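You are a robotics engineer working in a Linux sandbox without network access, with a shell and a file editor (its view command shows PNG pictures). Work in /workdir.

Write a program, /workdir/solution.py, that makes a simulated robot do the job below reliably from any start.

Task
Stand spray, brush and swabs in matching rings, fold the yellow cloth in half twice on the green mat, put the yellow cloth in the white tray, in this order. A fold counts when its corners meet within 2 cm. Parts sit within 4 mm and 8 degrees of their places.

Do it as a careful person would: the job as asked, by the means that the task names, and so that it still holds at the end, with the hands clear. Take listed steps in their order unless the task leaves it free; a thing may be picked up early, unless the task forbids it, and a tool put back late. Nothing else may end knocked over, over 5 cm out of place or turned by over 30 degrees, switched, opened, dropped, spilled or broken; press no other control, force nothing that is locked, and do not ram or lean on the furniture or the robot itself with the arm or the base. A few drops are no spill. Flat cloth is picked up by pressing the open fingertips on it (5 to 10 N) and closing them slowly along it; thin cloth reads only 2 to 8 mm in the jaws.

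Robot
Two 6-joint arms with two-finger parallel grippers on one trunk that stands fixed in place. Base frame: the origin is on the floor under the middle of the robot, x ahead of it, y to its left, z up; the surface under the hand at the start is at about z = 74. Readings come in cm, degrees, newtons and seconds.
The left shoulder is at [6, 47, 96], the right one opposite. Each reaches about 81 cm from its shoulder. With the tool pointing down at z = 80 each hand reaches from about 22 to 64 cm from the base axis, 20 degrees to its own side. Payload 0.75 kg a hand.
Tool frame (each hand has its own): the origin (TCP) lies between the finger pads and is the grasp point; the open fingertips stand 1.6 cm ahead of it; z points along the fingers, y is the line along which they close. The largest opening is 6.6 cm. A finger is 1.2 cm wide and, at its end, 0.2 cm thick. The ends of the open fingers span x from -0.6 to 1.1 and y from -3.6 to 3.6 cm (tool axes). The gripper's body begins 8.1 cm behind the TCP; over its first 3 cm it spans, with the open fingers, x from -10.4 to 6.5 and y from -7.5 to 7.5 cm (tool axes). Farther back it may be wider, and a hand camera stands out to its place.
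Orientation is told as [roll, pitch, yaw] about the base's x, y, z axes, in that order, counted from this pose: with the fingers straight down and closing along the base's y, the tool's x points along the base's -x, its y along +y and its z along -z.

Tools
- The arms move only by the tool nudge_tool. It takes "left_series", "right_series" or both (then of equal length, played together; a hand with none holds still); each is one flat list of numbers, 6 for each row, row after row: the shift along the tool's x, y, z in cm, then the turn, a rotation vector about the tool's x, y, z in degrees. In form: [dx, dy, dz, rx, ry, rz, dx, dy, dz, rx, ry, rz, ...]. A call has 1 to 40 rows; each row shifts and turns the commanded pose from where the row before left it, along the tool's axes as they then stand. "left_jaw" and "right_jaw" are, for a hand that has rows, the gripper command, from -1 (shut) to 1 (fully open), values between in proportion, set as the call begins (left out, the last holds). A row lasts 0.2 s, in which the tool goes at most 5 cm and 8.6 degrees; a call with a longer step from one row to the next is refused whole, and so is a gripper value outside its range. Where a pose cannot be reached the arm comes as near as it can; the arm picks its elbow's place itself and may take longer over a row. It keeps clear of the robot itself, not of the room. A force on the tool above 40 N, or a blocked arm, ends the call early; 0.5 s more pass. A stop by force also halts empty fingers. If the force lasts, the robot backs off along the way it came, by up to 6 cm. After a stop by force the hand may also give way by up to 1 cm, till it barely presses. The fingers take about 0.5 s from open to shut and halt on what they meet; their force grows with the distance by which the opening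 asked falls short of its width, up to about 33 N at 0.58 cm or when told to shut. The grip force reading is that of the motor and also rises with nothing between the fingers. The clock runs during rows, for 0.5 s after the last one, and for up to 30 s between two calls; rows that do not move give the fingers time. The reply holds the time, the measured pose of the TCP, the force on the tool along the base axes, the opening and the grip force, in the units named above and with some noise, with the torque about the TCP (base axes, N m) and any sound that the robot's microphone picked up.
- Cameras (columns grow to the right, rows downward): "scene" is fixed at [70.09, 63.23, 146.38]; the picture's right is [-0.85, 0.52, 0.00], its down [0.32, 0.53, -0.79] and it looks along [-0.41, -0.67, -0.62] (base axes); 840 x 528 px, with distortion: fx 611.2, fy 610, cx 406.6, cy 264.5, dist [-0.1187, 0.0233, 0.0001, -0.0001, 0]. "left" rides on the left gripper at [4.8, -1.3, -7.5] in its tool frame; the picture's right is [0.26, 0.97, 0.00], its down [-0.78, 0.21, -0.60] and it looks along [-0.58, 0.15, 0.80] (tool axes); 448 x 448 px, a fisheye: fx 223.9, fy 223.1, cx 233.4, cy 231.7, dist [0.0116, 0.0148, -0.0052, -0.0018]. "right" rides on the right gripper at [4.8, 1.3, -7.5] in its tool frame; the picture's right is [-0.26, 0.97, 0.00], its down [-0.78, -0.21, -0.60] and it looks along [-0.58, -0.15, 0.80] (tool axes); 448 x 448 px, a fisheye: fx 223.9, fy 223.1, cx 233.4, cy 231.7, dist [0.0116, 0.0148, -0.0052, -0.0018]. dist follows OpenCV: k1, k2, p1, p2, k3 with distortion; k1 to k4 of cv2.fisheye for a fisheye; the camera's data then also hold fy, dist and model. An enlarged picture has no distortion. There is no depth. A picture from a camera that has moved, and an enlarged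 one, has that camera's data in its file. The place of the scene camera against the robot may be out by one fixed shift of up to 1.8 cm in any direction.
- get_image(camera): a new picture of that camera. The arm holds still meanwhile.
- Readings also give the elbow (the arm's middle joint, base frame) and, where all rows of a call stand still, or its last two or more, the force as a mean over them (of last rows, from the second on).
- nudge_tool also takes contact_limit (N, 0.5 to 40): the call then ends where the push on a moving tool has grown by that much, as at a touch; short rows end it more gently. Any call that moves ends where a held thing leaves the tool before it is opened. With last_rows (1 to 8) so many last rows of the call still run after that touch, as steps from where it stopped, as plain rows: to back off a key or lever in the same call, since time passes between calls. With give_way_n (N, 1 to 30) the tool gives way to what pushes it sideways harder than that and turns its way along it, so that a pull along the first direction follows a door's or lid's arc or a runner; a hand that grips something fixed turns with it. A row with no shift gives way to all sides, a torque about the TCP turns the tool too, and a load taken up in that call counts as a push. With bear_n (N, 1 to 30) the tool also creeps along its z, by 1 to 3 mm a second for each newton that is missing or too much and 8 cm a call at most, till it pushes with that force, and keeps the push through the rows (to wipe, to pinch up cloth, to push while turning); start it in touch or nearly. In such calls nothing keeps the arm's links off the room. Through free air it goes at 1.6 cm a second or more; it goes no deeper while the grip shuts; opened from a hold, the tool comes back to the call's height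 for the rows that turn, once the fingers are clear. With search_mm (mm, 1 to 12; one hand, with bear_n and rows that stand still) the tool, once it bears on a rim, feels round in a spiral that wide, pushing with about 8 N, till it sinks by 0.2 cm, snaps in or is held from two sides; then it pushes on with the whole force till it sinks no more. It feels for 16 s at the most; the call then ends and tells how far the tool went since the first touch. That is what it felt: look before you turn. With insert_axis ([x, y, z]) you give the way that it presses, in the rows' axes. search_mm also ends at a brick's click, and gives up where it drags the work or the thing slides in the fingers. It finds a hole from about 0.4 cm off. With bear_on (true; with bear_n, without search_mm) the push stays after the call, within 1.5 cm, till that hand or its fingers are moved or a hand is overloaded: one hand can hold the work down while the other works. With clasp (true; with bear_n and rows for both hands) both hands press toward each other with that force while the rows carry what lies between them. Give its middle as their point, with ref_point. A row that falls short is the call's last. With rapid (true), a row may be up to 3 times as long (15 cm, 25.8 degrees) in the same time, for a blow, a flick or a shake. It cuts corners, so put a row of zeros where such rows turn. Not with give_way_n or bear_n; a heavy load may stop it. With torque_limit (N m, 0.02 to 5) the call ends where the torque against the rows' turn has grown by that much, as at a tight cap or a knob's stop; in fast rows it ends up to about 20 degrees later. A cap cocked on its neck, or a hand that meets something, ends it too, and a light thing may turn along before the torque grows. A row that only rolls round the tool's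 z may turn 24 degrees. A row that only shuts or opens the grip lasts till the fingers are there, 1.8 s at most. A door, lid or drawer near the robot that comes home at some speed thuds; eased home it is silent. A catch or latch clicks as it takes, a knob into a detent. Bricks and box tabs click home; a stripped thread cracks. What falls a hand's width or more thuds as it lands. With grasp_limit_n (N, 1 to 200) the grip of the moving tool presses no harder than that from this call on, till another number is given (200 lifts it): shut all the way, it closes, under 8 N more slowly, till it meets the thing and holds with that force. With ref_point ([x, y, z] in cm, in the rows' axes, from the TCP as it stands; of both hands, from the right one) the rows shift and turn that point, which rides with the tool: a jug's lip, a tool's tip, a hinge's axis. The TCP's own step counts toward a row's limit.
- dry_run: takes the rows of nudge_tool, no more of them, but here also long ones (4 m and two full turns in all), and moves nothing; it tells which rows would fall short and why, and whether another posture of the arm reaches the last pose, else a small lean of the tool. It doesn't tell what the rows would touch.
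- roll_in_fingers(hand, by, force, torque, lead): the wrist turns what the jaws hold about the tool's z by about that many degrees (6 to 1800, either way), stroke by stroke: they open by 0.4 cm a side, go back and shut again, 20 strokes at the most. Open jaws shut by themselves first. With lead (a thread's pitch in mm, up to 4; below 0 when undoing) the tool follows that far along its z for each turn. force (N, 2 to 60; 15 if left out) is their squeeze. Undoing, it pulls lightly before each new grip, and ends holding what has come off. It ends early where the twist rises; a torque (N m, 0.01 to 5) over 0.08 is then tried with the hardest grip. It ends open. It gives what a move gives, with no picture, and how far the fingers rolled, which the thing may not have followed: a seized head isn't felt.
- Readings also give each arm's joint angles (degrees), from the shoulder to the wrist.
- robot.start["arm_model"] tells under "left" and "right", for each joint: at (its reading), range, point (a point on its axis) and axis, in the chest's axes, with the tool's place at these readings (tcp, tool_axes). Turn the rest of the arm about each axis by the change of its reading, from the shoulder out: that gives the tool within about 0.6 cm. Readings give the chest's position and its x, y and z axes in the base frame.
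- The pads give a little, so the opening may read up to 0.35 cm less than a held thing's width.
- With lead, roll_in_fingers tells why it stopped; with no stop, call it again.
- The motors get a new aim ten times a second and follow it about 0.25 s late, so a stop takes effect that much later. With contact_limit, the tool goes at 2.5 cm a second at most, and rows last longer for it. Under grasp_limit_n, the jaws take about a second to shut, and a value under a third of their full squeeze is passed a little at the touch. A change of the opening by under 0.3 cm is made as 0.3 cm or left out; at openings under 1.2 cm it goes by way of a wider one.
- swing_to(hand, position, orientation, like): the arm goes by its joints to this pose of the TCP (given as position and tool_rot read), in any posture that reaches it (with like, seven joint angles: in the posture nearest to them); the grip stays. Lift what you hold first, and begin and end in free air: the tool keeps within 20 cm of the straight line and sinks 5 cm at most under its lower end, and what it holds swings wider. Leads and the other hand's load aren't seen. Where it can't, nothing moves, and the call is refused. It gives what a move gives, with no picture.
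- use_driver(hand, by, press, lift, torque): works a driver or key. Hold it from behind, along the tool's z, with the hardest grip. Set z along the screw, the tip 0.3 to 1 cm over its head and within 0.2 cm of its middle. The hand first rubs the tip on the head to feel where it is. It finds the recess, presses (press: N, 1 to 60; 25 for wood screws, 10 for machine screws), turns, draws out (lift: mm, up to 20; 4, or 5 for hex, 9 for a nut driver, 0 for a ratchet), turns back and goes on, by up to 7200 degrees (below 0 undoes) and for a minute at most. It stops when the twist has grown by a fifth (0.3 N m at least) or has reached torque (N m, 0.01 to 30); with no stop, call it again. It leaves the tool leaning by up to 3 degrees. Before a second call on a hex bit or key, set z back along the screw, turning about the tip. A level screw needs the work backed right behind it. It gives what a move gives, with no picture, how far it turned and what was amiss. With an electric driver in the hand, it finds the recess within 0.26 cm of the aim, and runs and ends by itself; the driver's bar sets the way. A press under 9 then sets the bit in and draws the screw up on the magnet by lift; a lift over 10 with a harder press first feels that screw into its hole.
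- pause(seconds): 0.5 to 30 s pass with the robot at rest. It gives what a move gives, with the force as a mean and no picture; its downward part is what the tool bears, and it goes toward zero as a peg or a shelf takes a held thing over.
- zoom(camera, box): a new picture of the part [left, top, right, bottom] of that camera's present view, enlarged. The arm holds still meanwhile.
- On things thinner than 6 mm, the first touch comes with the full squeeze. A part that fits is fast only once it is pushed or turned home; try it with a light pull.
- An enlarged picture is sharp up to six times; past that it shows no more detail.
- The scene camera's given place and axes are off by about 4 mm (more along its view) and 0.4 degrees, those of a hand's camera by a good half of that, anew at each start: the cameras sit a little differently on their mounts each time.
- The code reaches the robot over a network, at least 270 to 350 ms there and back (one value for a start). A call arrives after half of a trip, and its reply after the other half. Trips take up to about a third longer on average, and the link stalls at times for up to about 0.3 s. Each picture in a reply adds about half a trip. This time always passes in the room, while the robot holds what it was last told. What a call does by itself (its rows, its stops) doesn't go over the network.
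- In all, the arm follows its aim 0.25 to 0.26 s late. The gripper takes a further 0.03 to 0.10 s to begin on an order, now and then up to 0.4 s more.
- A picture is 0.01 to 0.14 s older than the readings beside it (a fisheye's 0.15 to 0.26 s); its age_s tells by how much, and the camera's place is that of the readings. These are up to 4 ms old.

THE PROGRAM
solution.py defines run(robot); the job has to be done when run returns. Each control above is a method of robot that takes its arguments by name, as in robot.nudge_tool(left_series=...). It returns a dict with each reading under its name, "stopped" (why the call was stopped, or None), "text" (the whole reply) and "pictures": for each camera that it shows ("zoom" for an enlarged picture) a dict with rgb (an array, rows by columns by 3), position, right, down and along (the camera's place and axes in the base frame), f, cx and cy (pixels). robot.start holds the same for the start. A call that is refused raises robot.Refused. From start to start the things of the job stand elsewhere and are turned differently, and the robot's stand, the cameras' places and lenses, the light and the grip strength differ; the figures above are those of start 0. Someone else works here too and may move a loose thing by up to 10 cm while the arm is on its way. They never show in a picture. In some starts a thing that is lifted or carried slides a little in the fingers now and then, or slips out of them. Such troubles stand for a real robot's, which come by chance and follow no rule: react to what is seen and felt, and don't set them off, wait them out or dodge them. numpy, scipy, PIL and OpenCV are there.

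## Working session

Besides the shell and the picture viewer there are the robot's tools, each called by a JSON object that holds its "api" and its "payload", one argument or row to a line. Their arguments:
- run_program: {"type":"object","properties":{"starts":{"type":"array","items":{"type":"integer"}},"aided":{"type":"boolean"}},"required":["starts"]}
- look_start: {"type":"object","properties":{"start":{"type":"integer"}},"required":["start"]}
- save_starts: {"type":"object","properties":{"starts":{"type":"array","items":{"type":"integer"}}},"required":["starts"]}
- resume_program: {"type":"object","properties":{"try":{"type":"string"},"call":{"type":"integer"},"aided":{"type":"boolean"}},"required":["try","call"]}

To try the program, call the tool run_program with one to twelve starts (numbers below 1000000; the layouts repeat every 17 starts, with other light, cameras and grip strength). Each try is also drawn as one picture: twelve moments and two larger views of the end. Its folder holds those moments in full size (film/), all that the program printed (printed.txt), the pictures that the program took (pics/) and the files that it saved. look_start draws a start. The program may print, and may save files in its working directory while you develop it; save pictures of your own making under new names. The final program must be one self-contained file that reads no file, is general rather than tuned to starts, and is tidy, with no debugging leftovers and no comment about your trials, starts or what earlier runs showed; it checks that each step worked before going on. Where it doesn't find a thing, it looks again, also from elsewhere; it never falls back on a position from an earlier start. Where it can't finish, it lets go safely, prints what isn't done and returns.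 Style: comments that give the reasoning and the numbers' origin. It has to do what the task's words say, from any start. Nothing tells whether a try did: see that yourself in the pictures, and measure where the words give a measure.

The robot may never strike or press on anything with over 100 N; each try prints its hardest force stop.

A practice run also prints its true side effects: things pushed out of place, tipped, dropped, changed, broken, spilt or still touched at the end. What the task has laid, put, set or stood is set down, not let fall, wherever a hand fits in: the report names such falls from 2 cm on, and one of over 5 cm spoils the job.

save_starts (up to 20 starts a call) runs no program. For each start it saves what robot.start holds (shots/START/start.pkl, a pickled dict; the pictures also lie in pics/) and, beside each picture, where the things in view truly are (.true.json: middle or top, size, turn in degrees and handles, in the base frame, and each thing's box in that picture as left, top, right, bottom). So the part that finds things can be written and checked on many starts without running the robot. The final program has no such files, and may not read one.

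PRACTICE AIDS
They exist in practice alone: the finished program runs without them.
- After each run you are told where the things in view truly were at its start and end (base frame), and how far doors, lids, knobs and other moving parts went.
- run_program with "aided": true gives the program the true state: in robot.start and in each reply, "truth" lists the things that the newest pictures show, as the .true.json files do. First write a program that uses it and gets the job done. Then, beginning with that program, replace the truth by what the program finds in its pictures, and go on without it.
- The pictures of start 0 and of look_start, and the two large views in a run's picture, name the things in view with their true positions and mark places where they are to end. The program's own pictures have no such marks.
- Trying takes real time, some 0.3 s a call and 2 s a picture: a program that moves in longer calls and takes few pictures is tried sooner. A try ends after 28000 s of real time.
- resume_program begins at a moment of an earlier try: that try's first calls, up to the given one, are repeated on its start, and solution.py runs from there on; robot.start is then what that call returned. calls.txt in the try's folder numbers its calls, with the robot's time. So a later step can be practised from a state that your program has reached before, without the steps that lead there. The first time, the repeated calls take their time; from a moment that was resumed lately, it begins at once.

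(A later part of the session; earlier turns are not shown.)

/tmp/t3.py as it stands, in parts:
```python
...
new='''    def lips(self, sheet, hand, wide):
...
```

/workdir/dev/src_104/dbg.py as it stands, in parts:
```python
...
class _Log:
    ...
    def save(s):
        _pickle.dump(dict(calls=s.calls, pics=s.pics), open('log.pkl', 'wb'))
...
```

{"api": "run_program", "payload": {
  "starts": [100235,100236,100237,100238,100239,100240,100241,100242,100243,100244,100245,100246]
}}

```text
start 100235: the program ran to its end; ended at 506 s after 277 calls; force stops 0; side effects: none; picture: runs/104_start100235/film.png
truly, at the start (base frame, cm): screen spray middle [63.0, -22.0, 79.6], turned 85.0 degrees; dust brush middle [58.3, -20.8, 78.2], turned 3.0 degrees; swab tube middle [67.3, -28.1, 78.0], turned 127.0 degrees; yellow cloth middle [45.0, 7.6, 74.3], its own corners [[26.7, 22.7, 74.3], [30.0, -9.4, 74.3], [62.2, -6.9, 74.3], [58.9, 25.3, 74.3]], 100% lying open; green mat top [47.3, 8.0, 74.2], turned 90.0 degrees; white tray top [39.1, -25.0, 74.4], turned 90.0 degrees; white tray middle [41.8, -25.0, 75.7], turned -90.0 degrees; battery cell middle [46.8, -43.0, 75.5], turned -90.0 degrees; battery cell middle [42.8, -43.0, 75.5], turned 90.0 degrees; battery cell middle [50.8, -43.0, 75.5], turned -90.0 degrees; battery cell middle [38.8, -43.0, 75.5], turned 90.0 degrees; cell rest middle [44.8, -43.0, 74.5], turned -90.0 degrees; battery cell middle [54.8, -43.0, 75.5], turned 90.0 degrees; battery cell middle [34.8, -43.0, 75.5], turned -90.0 degrees; lower battery shell middle [44.8, -64.0, 74.6], turned -90.0 degrees; upper battery shell middle [56.3, -64.0, 74.7], turned -90.0 degrees
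truly, at the end (base frame, cm): screen spray middle [51.9, -18.6, 80.0], turned 139.0 degrees; dust brush middle [52.0, -25.1, 78.6], turned -49.0 degrees; swab tube middle [52.0, -31.4, 78.4], turned 153.0 degrees; yellow cloth middle [39.3, -25.4, 74.9], its own corners [[47.7, -18.4, 74.5], [47.9, -18.7, 74.9], [47.6, -17.9, 74.8], [47.4, -18.5, 74.7]], 27% lying open; green mat top [47.3, 8.0, 74.2], turned 90.0 degrees; white tray top [39.1, -25.0, 74.4], turned 90.0 degrees; white tray middle [41.8, -25.0, 75.7], turned -90.0 degrees; battery cell middle [34.8, -43.0, 75.5], turned -90.0 degrees; battery cell middle [38.8, -43.0, 75.5], turned 90.0 degrees; battery cell middle [42.8, -43.0, 75.5], turned 90.0 degrees; cell rest middle [44.8, -43.0, 74.5], turned -90.0 degrees; battery cell middle [46.8, -43.0, 75.5], turned -90.0 degrees; port board middle [48.8, 58.8, 75.6], turned -90.0 degrees; battery cell middle [50.8, -43.0, 75.5], turned -90.0 degrees; loudspeaker middle [54.7, 58.8, 75.7], turned -90.0 degrees; battery cell middle [54.8, -43.0, 75.5], turned 90.0 degrees
The job is done.

start 100236: the program ran to its end; ended at 419 s after 224 calls; force stops 0; side effects: none; picture: runs/104_start100236/film.png
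truly, at the start (base frame, cm): screen spray middle [63.7, -40.5, 79.6], turned -136.0 degrees; dust brush middle [59.7, -25.6, 78.2], turned -145.0 degrees; swab tube middle [68.8, -22.5, 78.0], turned -136.0 degrees; yellow cloth middle [47.5, 6.2, 74.3], its own corners [[29.7, 21.9, 74.3], [32.0, -10.4, 74.3], [64.2, -8.8, 74.3], [62.0, 23.4, 74.3]], 100% lying open; green mat top [47.3, 3.0, 74.2], turned 90.0 degrees; white tray top [39.1, -30.0, 74.4], turned 90.0 degrees; white tray middle [41.8, -30.0, 75.7], turned -90.0 degrees; battery cell middle [42.8, -48.0, 75.5], turned 90.0 degrees; battery cell middle [46.8, -48.0, 75.5], turned -90.0 degrees; battery cell middle [38.8, -48.0, 75.5], turned 90.0 degrees; battery cell middle [50.8, -48.0, 75.5], turned -90.0 degrees; cell rest middle [44.8, -48.0, 74.5], turned -90.0 degrees; battery cell middle [34.8, -48.0, 75.5], turned -90.0 degrees; battery cell middle [54.8, -48.0, 75.5], turned 90.0 degrees
truly, at the end (base frame, cm): screen spray middle [51.9, -23.7, 80.0], turned -115.0 degrees; dust brush middle [52.0, -30.1, 78.6], turned 171.0 degrees; swab tube middle [52.0, -36.3, 78.4], turned -117.0 degrees; yellow cloth middle [38.4, -30.6, 74.9], its own corners [[46.2, -23.0, 74.5], [46.3, -23.0, 74.9], [45.9, -22.5, 74.8], [45.7, -23.1, 74.7]], 26% lying open; green mat top [47.3, 3.0, 74.2], turned 90.0 degrees; white tray top [39.1, -30.0, 74.4], turned 90.0 degrees; white tray middle [41.8, -30.0, 75.7], turned -90.0 degrees; battery cell middle [34.8, -48.0, 75.5], turned -90.0 degrees; battery cell middle [38.8, -48.0, 75.5], turned 90.0 degrees; battery cell middle [42.8, -48.0, 75.5], turned 90.0 degrees; cell rest middle [44.8, -48.0, 74.5], turned -90.0 degrees; battery cell middle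 [46.8, -48.0, 75.5], turned -90.0 degrees; port board middle [48.8, 53.8, 75.6], turned -90.0 degrees; battery cell middle [50.8, -48.0, 75.5], turned -90.0 degrees; battery cell middle [54.8, -48.0, 75.5], turned 90.0 degrees; loudspeaker middle [54.7, 53.8, 75.7], turned -90.0 degrees
The job is done.

start 100237: the program ran to its end; ended at 423 s after 233 calls; force stops 0; side effects: none; picture: runs/104_start100237/film.png
truly, at the start (base frame, cm): screen spray middle [72.9, -24.1, 79.6], turned 88.0 degrees; dust brush middle [60.4, -28.3, 78.2], turned -36.0 degrees; swab tube middle [61.7, -41.7, 78.0], turned 133.0 degrees; yellow cloth middle [48.7, -3.0, 74.3], its own corners [[29.2, 10.5, 74.3], [35.2, -21.3, 74.3], [67.0, -16.0, 74.3], [61.1, 15.8, 74.3]], 100% lying open; green mat top [47.3, -2.0, 74.2], turned 90.0 degrees; white tray top [39.1, -35.0, 74.4], turned 90.0 degrees; white tray middle [41.8, -35.0, 75.7], turned -90.0 degrees; battery cell middle [38.8, -53.0, 75.5], turned 90.0 degrees; battery cell middle [34.8, -53.0, 75.5], turned -90.0 degrees; battery cell middle [42.8, -53.0, 75.5], turned 90.0 degrees; battery cell middle [46.8, -53.0, 75.5], turned -90.0 degrees; cell rest middle [44.8, -53.0, 74.5], turned -90.0 degrees; battery cell middle [50.8, -53.0, 75.5], turned -90.0 degrees; battery cell middle [54.8, -53.0, 75.5], turned 90.0 degrees; lower battery shell middle [44.8, -74.0, 74.6], turned -90.0 degrees
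truly, at the end (base frame, cm): screen spray middle [51.8, -28.5, 80.0], turned 66.0 degrees; dust brush middle [51.9, -35.2, 78.6], turned -74.0 degrees; swab tube middle [51.9, -41.4, 78.4], turned 169.0 degrees; yellow cloth middle [38.6, -36.0, 74.8], its own corners [[46.8, -28.3, 74.5], [46.7, -29.1, 75.0], [46.4, -28.6, 74.9], [46.4, -28.4, 74.7]], 26% lying open; green mat top [47.3, -2.0, 74.2], turned 90.0 degrees; white tray top [39.1, -35.0, 74.4], turned 90.0 degrees; white tray middle [41.8, -35.0, 75.7], turned -90.0 degrees; battery cell middle [34.8, -53.0, 75.5], turned -90.0 degrees; battery cell middle [38.8, -53.0, 75.5], turned 90.0 degrees; battery cell middle [42.8, -53.0, 75.5], turned 90.0 degrees; cell rest middle [44.8, -53.0, 74.5], turned -90.0 degrees; battery cell middle [46.8, -53.0, 75.5], turned -90.0 degrees; port board middle [48.8, 48.8, 75.6], turned -90.0 degrees; battery cell middle [50.8, -53.0, 75.5], turned -90.0 degrees; battery cell middle [54.8, -53.0, 75.5], turned 90.0 degrees; loudspeaker middle [54.7, 48.8, 75.7], turned -90.0 degrees
The job is done.

start 100238: the program ran to its end; ended at 446 s after 245 calls; force stops 0; side effects: none; picture: runs/104_start100238/film.png
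truly, at the start (base frame, cm): screen spray middle [61.7, -24.2, 79.6], turned 8.0 degrees; dust brush middle [62.6, -29.8, 78.2], turned 40.0 degrees; swab tube middle [70.8, -25.1, 78.0], turned -26.0 degrees; yellow cloth middle [49.1, 4.6, 74.3], its own corners [[30.7, 19.5, 74.3], [34.2, -12.6, 74.3], [66.4, -9.7, 74.3], [62.9, 22.4, 74.3]], 100% lying open; green mat top [47.3, 8.0, 74.2], turned 90.0 degrees; white tray top [39.1, -25.0, 74.4], turned 90.0 degrees; white tray middle [41.8, -25.0, 75.7], turned -90.0 degrees; battery cell middle [34.8, -43.0, 75.5], turned -90.0 degrees; battery cell middle [38.8, -43.0, 75.5], turned 90.0 degrees; battery cell middle [42.8, -43.0, 75.5], turned 90.0 degrees; battery cell middle [46.8, -43.0, 75.5], turned -90.0 degrees; cell rest middle [44.8, -43.0, 74.5], turned -90.0 degrees; battery cell middle [50.8, -43.0, 75.5], turned -90.0 degrees; battery cell middle [54.8, -43.0, 75.5], turned 90.0 degrees; lower battery shell middle [44.8, -64.0, 74.6], turned -90.0 degrees
truly, at the end (base frame, cm): screen spray middle [52.0, -18.7, 80.0], turned 59.0 degrees; dust brush middle [51.9, -25.4, 78.6], turned 70.0 degrees; swab tube middle [51.8, -31.5, 78.4], turned 4.0 degrees; yellow cloth middle [38.9, -26.1, 74.9], its own corners [[46.9, -19.0, 74.5], [47.3, -19.1, 74.9], [46.7, -17.6, 74.9], [46.3, -18.9, 74.6]], 28% lying open; green mat top [47.3, 8.0, 74.2], turned 90.0 degrees; white tray top [39.0, -25.0, 74.4], turned 90.0 degrees; white tray middle [41.7, -25.0, 75.7], turned -90.0 degrees; battery cell middle [34.8, -43.0, 75.5], turned -90.0 degrees; battery cell middle [38.8, -43.0, 75.5], turned 90.0 degrees; battery cell middle [42.8, -43.0, 75.5], turned 90.0 degrees; cell rest middle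 [44.8, -43.0, 74.5], turned -90.0 degrees; battery cell middle [46.8, -43.0, 75.5], turned -90.0 degrees; port board middle [48.8, 58.8, 75.6], turned -90.0 degrees; battery cell middle [50.8, -43.0, 75.5], turned -90.0 degrees; loudspeaker middle [54.7, 58.8, 75.7], turned -90.0 degrees; battery cell middle [54.8, -43.0, 75.5], turned 90.0 degrees
The job is done.

start 100239: the program ran to its end; ended at 327 s after 182 calls; force stops 0; side effects: none; picture: runs/104_start100239/film.png
truly, at the start (base frame, cm): screen spray middle [67.1, -28.9, 79.6], turned -89.0 degrees; dust brush middle [61.1, -39.8, 78.2], turned 88.0 degrees; swab tube middle [60.5, -25.8, 78.0], turned -92.0 degrees; yellow cloth middle [49.2, 7.8, 74.3], its own corners [[32.6, 24.6, 74.3], [32.7, -7.7, 74.3], [65.0, -8.3, 74.3], [64.9, 24.0, 74.3]], 100% lying open; green mat top [47.3, 8.0, 74.2], turned 90.0 degrees; white tray top [39.1, -25.0, 74.4], turned 90.0 degrees; minus contact middle [35.6, -83.1, 75.5], turned -90.0 degrees; bridge contact middle [42.2, -83.1, 75.5], turned -90.0 degrees; contact rest middle [44.8, -85.5, 74.5], turned -90.0 degrees; lower battery shell middle [44.8, -64.0, 74.6], turned -90.0 degrees; upper battery shell middle [56.3, -64.0, 74.7], turned -90.0 degrees; battery cell middle [34.8, -43.0, 75.5], turned -90.0 degrees; battery cell middle [38.8, -43.0, 75.5], turned 90.0 degrees
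truly, at the end (base frame, cm): screen spray middle [51.8, -18.5, 80.0], turned -60.0 degrees; dust brush middle [51.9, -25.1, 78.6], turned 127.0 degrees; swab tube middle [52.1, -31.3, 78.4], turned -123.0 degrees; yellow cloth middle [35.8, 15.9, 74.7], its own corners [[44.2, 23.2, 74.3], [43.2, 23.7, 74.7], [42.5, 25.1, 74.4], [43.4, 23.2, 74.5]], 27% lying open; green mat top [47.3, 8.0, 74.2], turned 90.0 degrees; white tray top [39.1, -25.0, 74.4], turned 90.0 degrees; white tray middle [41.8, -25.0, 75.7], turned -90.0 degrees; battery cell middle [34.8, -43.0, 75.5], turned -90.0 degrees; battery cell middle [38.8, -43.0, 75.5], turned 90.0 degrees; battery cell middle [42.8, -43.0, 75.5], turned 90.0 degrees; cell rest middle [44.8, -43.0, 74.5], turned -90.0 degrees; battery cell middle [46.8, -43.0, 75.5], turned -90.0 degrees; port board middle [48.8, 58.8, 75.6], turned -90.0 degrees; battery cell middle [50.8, -43.0, 75.5], turned -90.0 degrees; loudspeaker middle [54.7, 58.8, 75.7], turned -90.0 degrees; battery cell middle [54.8, -43.0, 75.5], turned 90.0 degrees
Stopped: the corners of the second fold don't meet. Not done: fold it in half again; put it in the tray.

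start 100240: the program ran to its end; ended at 416 s after 224 calls; force stops 0; side effects: none; picture: runs/104_start100240/film.png
truly, at the start (base frame, cm): screen spray middle [59.1, -27.2, 79.6], turned 175.0 degrees; dust brush middle [71.4, -20.6, 78.2], turned 16.0 degrees; swab tube middle [63.7, -17.4, 78.0], turned 33.0 degrees; yellow cloth middle [46.0, 5.9, 74.3], its own corners [[28.0, 21.3, 74.3], [30.7, -10.9, 74.3], [62.9, -8.9, 74.3], [60.3, 23.3, 74.3]], 100% lying open; green mat top [47.3, 8.0, 74.2], turned 90.0 degrees; white tray top [39.1, -25.0, 74.4], turned 90.0 degrees; white tray middle [41.8, -25.0, 75.7], turned -90.0 degrees; battery cell middle [46.8, -43.0, 75.5], turned -90.0 degrees; battery cell middle [50.8, -43.0, 75.5], turned -90.0 degrees; battery cell middle [42.8, -43.0, 75.5], turned 90.0 degrees; battery cell middle [54.8, -43.0, 75.5], turned 90.0 degrees; cell rest middle [44.8, -43.0, 74.5], turned -90.0 degrees; battery cell middle [38.8, -43.0, 75.5], turned 90.0 degrees; battery cell middle [34.8, -43.0, 75.5], turned -90.0 degrees; lower battery shell middle [44.8, -64.0, 74.6], turned -90.0 degrees; upper battery shell middle [56.3, -64.0, 74.7], turned -90.0 degrees
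truly, at the end (base frame, cm): screen spray middle [52.3, -18.4, 80.0], turned -173.0 degrees; dust brush middle [52.2, -25.1, 78.6], turned 26.0 degrees; swab tube middle [52.3, -31.3, 78.4], turned 39.0 degrees; yellow cloth middle [38.5, -24.9, 74.9], its own corners [[46.4, -17.4, 74.5], [46.4, -17.3, 74.9], [45.9, -16.2, 74.8], [45.9, -17.6, 74.7]], 26% lying open; green mat top [47.3, 8.0, 74.2], turned 90.0 degrees; white tray top [39.3, -24.9, 74.4], turned 90.0 degrees; white tray middle [42.0, -24.9, 75.7], turned -90.0 degrees; battery cell middle [34.8, -43.0, 75.5], turned -90.0 degrees; battery cell middle [38.8, -43.0, 75.5], turned 90.0 degrees; battery cell middle [42.8, -43.0, 75.5], turned 90.0 degrees; cell rest middle [44.8, -43.0, 74.5], turned -90.0 degrees; battery cell middle [46.8, -43.0, 75.5], turned -90.0 degrees; port board middle [48.8, 58.8, 75.6], turned -90.0 degrees; battery cell middle [50.8, -43.0, 75.5], turned -90.0 degrees; loudspeaker middle [54.7, 58.8, 75.7], turned -90.0 degrees; battery cell middle [54.8, -43.0, 75.5], turned 90.0 degrees
The job is done.

start 100241: the program ran to its end; ended at 411 s after 222 calls; force stops 0; side effects: none; picture: runs/104_start100241/film.png
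truly, at the start (base frame, cm): screen spray middle [60.0, -22.8, 79.6], turned 149.0 degrees; dust brush middle [60.8, -35.2, 78.2], turned -93.0 degrees; swab tube middle [68.4, -33.7, 78.0], turned -13.0 degrees; yellow cloth middle [45.0, 10.9, 74.3], its own corners [[26.7, 25.9, 74.3], [30.1, -6.2, 74.3], [62.2, -3.5, 74.3], [58.8, 28.6, 74.3]], 100% lying open; green mat top [47.3, 8.0, 74.2], turned 90.0 degrees; white tray top [39.1, -25.0, 74.4], turned 90.0 degrees; white tray middle [41.8, -25.0, 75.7], turned -90.0 degrees; battery cell middle [38.8, -43.0, 75.5], turned 90.0 degrees; battery cell middle [42.8, -43.0, 75.5], turned 90.0 degrees; battery cell middle [34.8, -43.0, 75.5], turned -90.0 degrees; battery cell middle [46.8, -43.0, 75.5], turned -90.0 degrees; cell rest middle [44.8, -43.0, 74.5], turned -90.0 degrees; battery cell middle [50.8, -43.0, 75.5], turned -90.0 degrees; battery cell middle [54.8, -43.0, 75.5], turned 90.0 degrees
truly, at the end (base frame, cm): screen spray middle [51.9, -18.7, 80.0], turned 157.0 degrees; dust brush middle [52.0, -25.2, 78.6], turned -60.0 degrees; swab tube middle [52.0, -31.4, 78.4], turned 11.0 degrees; yellow cloth middle [39.0, -26.0, 74.9], its own corners [[47.5, -18.8, 74.5], [47.0, -19.5, 75.0], [47.1, -18.6, 74.9], [46.9, -18.5, 74.6]], 27% lying open; green mat top [47.3, 8.0, 74.2], turned 90.0 degrees; white tray top [39.1, -25.0, 74.4], turned 90.0 degrees; white tray middle [41.8, -25.0, 75.7], turned -90.0 degrees; battery cell middle [34.8, -43.0, 75.5], turned -90.0 degrees; battery cell middle [38.8, -43.0, 75.5], turned 90.0 degrees; battery cell middle [42.8, -43.0, 75.5], turned 90.0 degrees; cell rest middle [44.8, -43.0, 74.5], turned -90.0 degrees; battery cell middle [46.8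, -43.0, 75.5], turned -90.0 degrees; port board middle [48.8, 58.8, 75.6], turned -90.0 degrees; battery cell middle [50.8, -43.0, 75.5], turned -90.0 degrees; loudspeaker middle [54.7, 58.8, 75.7], turned -90.0 degrees; battery cell middle [54.8, -43.0, 75.5], turned 90.0 degrees
The job is done.

start 100242: the program ran to its end; ended at 472 s after 274 calls; force stops 0; side effects: none; picture: runs/104_start100242/film.png
truly, at the start (base frame, cm): screen spray middle [68.1, -14.7, 79.6], turned 152.0 degrees; dust brush middle [72.3, -28.3, 78.2], turned -13.0 degrees; swab tube middle [62.2, -30.9, 78.0], turned -96.0 degrees; yellow cloth middle [45.4, 7.4, 74.3], its own corners [[27.6, 23.0, 74.3], [29.9, -9.2, 74.3], [62.2, -7.6, 74.3], [59.8, 24.7, 74.3]], 100% lying open; green mat top [47.3, 8.0, 74.2], turned 90.0 degrees; white tray top [39.1, -25.0, 74.4], turned 90.0 degrees; white tray middle [41.8, -25.0, 75.7], turned -90.0 degrees; battery cell middle [42.8, -43.0, 75.5], turned 90.0 degrees; battery cell middle [38.8, -43.0, 75.5], turned 90.0 degrees; battery cell middle [46.8, -43.0, 75.5], turned -90.0 degrees; battery cell middle [34.8, -43.0, 75.5], turned -90.0 degrees; cell rest middle [44.8, -43.0, 74.5], turned -90.0 degrees; battery cell middle [50.8, -43.0, 75.5], turned -90.0 degrees; battery cell middle [54.8, -43.0, 75.5], turned 90.0 degrees; lower battery shell middle [44.8, -64.0, 74.6], turned -90.0 degrees; upper battery shell middle [56.3, -64.0, 74.7], turned -90.0 degrees
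truly, at the end (base frame, cm): screen spray middle [52.0, -18.5, 80.0], turned 137.0 degrees; dust brush middle [52.0, -25.2, 78.6], turned -2.0 degrees; swab tube middle [51.9, -31.4, 78.4], turned -68.0 degrees; yellow cloth middle [39.0, -24.1, 74.9], its own corners [[47.4, -17.2, 74.5], [47.7, -18.5, 74.9], [47.3, -16.4, 74.9], [47.1, -16.8, 74.6]], 27% lying open; green mat top [47.3, 8.0, 74.2], turned 90.0 degrees; white tray top [39.1, -25.0, 74.4], turned 90.0 degrees; white tray middle [41.8, -25.0, 75.7], turned -90.0 degrees; battery cell middle [34.8, -43.0, 75.5], turned -90.0 degrees; battery cell middle [38.8, -43.0, 75.5], turned 90.0 degrees; battery cell middle [42.8, -43.0, 75.5], turned 90.0 degrees; cell rest middle [44.8, -43.0, 74.5], turned -90.0 degrees; battery cell middle [46.8, -43.0, 75.5], turned -90.0 degrees; port board middle [48.8, 58.8, 75.6], turned -90.0 degrees; battery cell middle [50.8, -43.0, 75.5], turned -90.0 degrees; battery cell middle [54.8, -43.0, 75.5], turned 90.0 degrees; phone battery middle [48.7, 65.4, 75.7], turned -90.0 degrees
The job is done.

start 100243: the program ran to its end; ended at 409 s after 224 calls; force stops 0; side effects: none; picture: runs/104_start100243/film.png
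truly, at the start (base frame, cm): screen spray middle [59.4, -21.9, 79.6], turned -11.0 degrees; dust brush middle [61.1, -36.8, 78.2], turned 155.0 degrees; swab tube middle [58.9, -27.8, 78.0], turned -26.0 degrees; yellow cloth middle [45.3, 7.2, 74.3], its own corners [[26.5, 21.6, 74.3], [31.0, -10.4, 74.3], [63.0, -6.6, 74.3], [58.5, 25.4, 74.3]], 100% lying open; green mat top [47.3, 8.0, 74.2], turned 90.0 degrees; white tray top [39.1, -25.0, 74.4], turned 90.0 degrees; battery cell middle [34.8, -43.0, 75.5], turned -90.0 degrees; battery cell middle [38.8, -43.0, 75.5], turned 90.0 degrees; white tray middle [41.8, -25.0, 75.7], turned -90.0 degrees; battery cell middle [42.8, -43.0, 75.5], turned 90.0 degrees; battery cell middle [46.8, -43.0, 75.5], turned -90.0 degrees; cell rest middle [44.8, -43.0, 74.5], turned -90.0 degrees; battery cell middle [50.8, -43.0, 75.5], turned -90.0 degrees; battery cell middle [54.8, -43.0, 75.5], turned 90.0 degrees
truly, at the end (base frame, cm): screen spray middle [52.0, -18.7, 80.0], turned 52.0 degrees; dust brush middle [52.1, -25.2, 78.6], turned -170.0 degrees; swab tube middle [52.0, -31.3, 78.4], turned -50.0 degrees; yellow cloth middle [39.6, -24.9, 74.9], its own corners [[47.9, -18.3, 74.5], [48.4, -18.4, 74.9], [48.3, -17.6, 74.8], [47.1, -17.7, 74.6]], 27% lying open; green mat top [47.3, 8.0, 74.2], turned 90.0 degrees; white tray top [39.2, -25.0, 74.4], turned 90.0 degrees; white tray middle [41.9, -25.0, 75.7], turned -90.0 degrees; battery cell middle [34.8, -43.0, 75.5], turned -90.0 degrees; battery cell middle [38.8, -43.0, 75.5], turned 90.0 degrees; battery cell middle [42.8, -43.0, 75.5], turned 90.0 degrees; port board middle [48.8, 58.8, 75.6], turned -90.0 degrees; cell rest middle [44.8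, -43.0, 74.5], turned -90.0 degrees; battery cell middle [46.8, -43.0, 75.5], turned -90.0 degrees; battery cell middle [50.8, -43.0, 75.5], turned -90.0 degrees; loudspeaker middle [54.7, 58.8, 75.7], turned -90.0 degrees; battery cell middle [54.8, -43.0, 75.5], turned 90.0 degrees
The job is done.

start 100244: the program ran to its end; ended at 416 s after 222 calls; force stops 0; side effects: none; picture: runs/104_start100244/film.png
truly, at the start (base frame, cm): screen spray middle [67.5, -30.7, 79.6], turned 66.0 degrees; dust brush middle [62.2, -31.6, 78.2], turned 88.0 degrees; swab tube middle [62.9, -17.7, 78.0], turned 175.0 degrees; yellow cloth middle [49.0, 7.6, 74.3], its own corners [[30.0, 21.7, 74.3], [34.9, -10.2, 74.3], [66.9, -6.0, 74.3], [62.0, 26.0, 74.3]], 100% lying open; green mat top [47.3, 8.0, 74.2], turned 90.0 degrees; white tray top [39.1, -25.0, 74.4], turned 90.0 degrees; battery cell middle [46.8, -43.0, 75.5], turned -90.0 degrees; battery cell middle [42.8, -43.0, 75.5], turned 90.0 degrees; battery cell middle [50.8, -43.0, 75.5], turned -90.0 degrees; battery cell middle [38.8, -43.0, 75.5], turned 90.0 degrees; cell rest middle [44.8, -43.0, 74.5], turned -90.0 degrees; battery cell middle [54.8, -43.0, 75.5], turned 90.0 degrees; battery cell middle [34.8, -43.0, 75.5], turned -90.0 degrees; white tray middle [41.8, -25.0, 75.7], turned -90.0 degrees; lower battery shell middle [44.8, -64.0, 74.6], turned -90.0 degrees; upper battery shell middle [56.3, -64.0, 74.7], turned -90.0 degrees
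truly, at the end (base frame, cm): screen spray middle [52.0, -18.6, 80.0], turned 96.0 degrees; dust brush middle [52.0, -25.2, 78.6], turned 118.0 degrees; swab tube middle [51.8, -31.4, 78.4], turned -177.0 degrees; yellow cloth middle [38.2, -25.7, 74.8], its own corners [[45.7, -17.4, 74.5], [45.7, -18.0, 75.0], [45.7, -17.5, 74.9], [44.9, -17.4, 74.7]], 27% lying open; green mat top [47.3, 8.0, 74.2], turned 90.0 degrees; white tray top [39.1, -25.0, 74.4], turned 90.0 degrees; white tray middle [41.8, -25.0, 75.7], turned -90.0 degrees; battery cell middle [34.8, -43.0, 75.5], turned -90.0 degrees; battery cell middle [38.8, -43.0, 75.5], turned 90.0 degrees; battery cell middle [42.8, -43.0, 75.5], turned 90.0 degrees; cell rest middle [44.8, -43.0, 74.5], turned -90.0 degrees; battery cell middle [46.8, -43.0, 75.5], turned -90.0 degrees; port board middle [48.8, 58.8, 75.6], turned -90.0 degrees; battery cell middle [50.8, -43.0, 75.5], turned -90.0 degrees; battery cell middle [54.8, -43.0, 75.5], turned 90.0 degrees; phone battery middle [48.7, 65.4, 75.7], turned -90.0 degrees
The job is done.

start 100245: the program ran to its end; ended at 415 s after 225 calls; force stops 0; side effects: none; picture: runs/104_start100245/film.png
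truly, at the start (base frame, cm): screen spray middle [66.5, -18.6, 79.6], turned 165.0 degrees; dust brush middle [65.7, -30.4, 78.2], turned -76.0 degrees; swab tube middle [60.9, -41.2, 78.0], turned 7.0 degrees; yellow cloth middle [45.7, 5.7, 74.3], its own corners [[27.6, 21.0, 74.3], [30.5, -11.2, 74.3], [62.7, -9.0, 74.3], [59.8, 23.2, 74.3]], 100% lying open; green mat top [47.3, 8.0, 74.2], turned 90.0 degrees; white tray top [39.1, -25.0, 74.4], turned 90.0 degrees; battery cell middle [42.8, -43.0, 75.5], turned 90.0 degrees; battery cell middle [38.8, -43.0, 75.5], turned 90.0 degrees; battery cell middle [46.8, -43.0, 75.5], turned -90.0 degrees; battery cell middle [34.8, -43.0, 75.5], turned -90.0 degrees; white tray middle [41.8, -25.0, 75.7], turned -90.0 degrees; cell rest middle [44.8, -43.0, 74.5], turned -90.0 degrees; battery cell middle [50.8, -43.0, 75.5], turned -90.0 degrees; battery cell middle [54.8, -43.0, 75.5], turned 90.0 degrees; lower battery shell middle [44.8, -64.0, 74.6], turned -90.0 degrees
truly, at the end (base frame, cm): screen spray middle [51.8, -18.6, 80.0], turned 168.0 degrees; dust brush middle [51.9, -25.3, 78.6], turned -45.0 degrees; swab tube middle [51.9, -31.4, 78.4], turned 46.0 degrees; yellow cloth middle [38.5, -25.5, 74.8], its own corners [[46.5, -18.1, 74.5], [46.2, -18.0, 75.0], [46.2, -17.7, 74.9], [46.0, -17.6, 74.6]], 26% lying open; green mat top [47.3, 8.0, 74.2], turned 90.0 degrees; white tray top [39.1, -25.0, 74.4], turned 90.0 degrees; white tray middle [41.8, -25.0, 75.7], turned -90.0 degrees; battery cell middle [34.8, -43.0, 75.5], turned -90.0 degrees; battery cell middle [38.8, -43.0, 75.5], turned 90.0 degrees; battery cell middle [42.8, -43.0, 75.5], turned 90.0 degrees; cell rest middle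 [44.8, -43.0, 74.5], turned -90.0 degrees; battery cell middle [46.8, -43.0, 75.5], turned -90.0 degrees; port board middle [48.8, 58.8, 75.6], turned -90.0 degrees; battery cell middle [50.8, -43.0, 75.5], turned -90.0 degrees; battery cell middle [54.8, -43.0, 75.5], turned 90.0 degrees; loudspeaker middle [54.7, 58.8, 75.7], turned -90.0 degrees
The job is done.

start 100246: the program ran to its end; ended at 428 s after 242 calls; force stops 0; side effects: none; picture: runs/104_start100246/film.png
truly, at the start (base frame, cm): screen spray middle [63.2, -22.2, 79.6], turned 116.0 degrees; dust brush middle [67.5, -30.3, 78.2], turned -115.0 degrees; swab tube middle [58.8, -28.6, 78.0], turned 77.0 degrees; yellow cloth middle [46.5, 6.3, 74.3], its own corners [[28.2, 21.4, 74.3], [31.5, -10.8, 74.3], [63.7, -8.2, 74.3], [60.4, 24.0, 74.3]], 100% lying open; green mat top [47.3, 8.0, 74.2], turned 90.0 degrees; white tray top [39.1, -25.0, 74.4], turned 90.0 degrees; battery cell middle [42.8, -43.0, 75.5], turned 90.0 degrees; battery cell middle [46.8, -43.0, 75.5], turned -90.0 degrees; battery cell middle [38.8, -43.0, 75.5], turned 90.0 degrees; battery cell middle [50.8, -43.0, 75.5], turned -90.0 degrees; cell rest middle [44.8, -43.0, 74.5], turned -90.0 degrees; battery cell middle [34.8, -43.0, 75.5], turned -90.0 degrees; battery cell middle [54.8, -43.0, 75.5], turned 90.0 degrees; white tray middle [41.8, -25.0, 75.7], turned -90.0 degrees; lower battery shell middle [44.8, -64.0, 74.6], turned -90.0 degrees; upper battery shell middle [56.3, -64.0, 74.7], turned -90.0 degrees
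truly, at the end (base frame, cm): screen spray middle [51.8, -18.7, 80.0], turned 124.0 degrees; dust brush middle [51.8, -25.3, 78.6], turned -92.0 degrees; swab tube middle [51.8, -31.5, 78.4], turned 63.0 degrees; yellow cloth middle [38.9, -26.1, 74.9], its own corners [[47.0, -18.7, 74.5], [47.1, -18.9, 74.9], [47.0, -18.7, 74.8], [46.7, -18.9, 74.7]], 26% lying open; green mat top [47.3, 8.0, 74.2], turned 90.0 degrees; white tray top [39.0, -25.1, 74.4], turned 90.0 degrees; white tray middle [41.7, -25.1, 75.7], turned -90.0 degrees; battery cell middle [34.8, -43.0, 75.5], turned -90.0 degrees; battery cell middle [38.8, -43.0, 75.5], turned 90.0 degrees; battery cell middle [42.8, -43.0, 75.5], turned 90.0 degrees; cell rest middle [44.8, -43.0, 74.5], turned -90.0 degrees; battery cell middle [46.8, -43.0, 75.5], turned -90.0 degrees; port board middle [48.8, 58.8, 75.6], turned -90.0 degrees; battery cell middle [50.8, -43.0, 75.5], turned -90.0 degrees; loudspeaker middle [54.7, 58.8, 75.7], turned -90.0 degrees; battery cell middle [54.8, -43.0, 75.5], turned 90.0 degrees
The job is done.
```

```bash
cd /workdir; python3 - <<'E'
from PIL import Image, ImageDraw
import glob
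W=260
im=Image.new('RGB',(W*6,W*5))
k=0
for s in ('100239','100242'):
    fs=sorted(glob.glob(f'runs/104_start{s}/pics/*_zoom.png'))
    fs=[f for f in fs if int(f.split('/')[-1][:3])>135]
    print(s,[f.split('/')[-1][:3] for f in fs])
    rs=[f for f in sorted(glob.glob(f'runs/104_start{s}/pics/*_right.png'))]
    print([f.split('/')[-1][:3] for f in rs if int(f.split('/')[-1][:3])>135])
    fs=fs[-12:] if s=='100239' else fs[-18:]
    for i,f in enumerate(fs):
        t=Image.open(f).resize((W,W)); ImageDraw.Draw(t).text((3,3),s+' '+f.split('/')[-1][:3],fill=(255,0,0))
        im.paste(t,((i%6)*W,(k+i//6)*W))
    k+=2
im.save('/tmp/z.png')
E
```

```text
100239 ['142', '145', '162', '165', '168', '183', '186', '188', '190', '201', '212']
['138', '144', '149', '158', '164', '171']
100242 ['154', '157', '173', '176', '192', '195', '212', '215', '218', '233', '235', '237', '239', '250', '262', '295']
['150', '156', '160', '169', '175', '178', '188', '194', '198', '208', '214', '220', '265', '269', '272', '291', '294', '297', '299', '301', '303', '306', '308']
```

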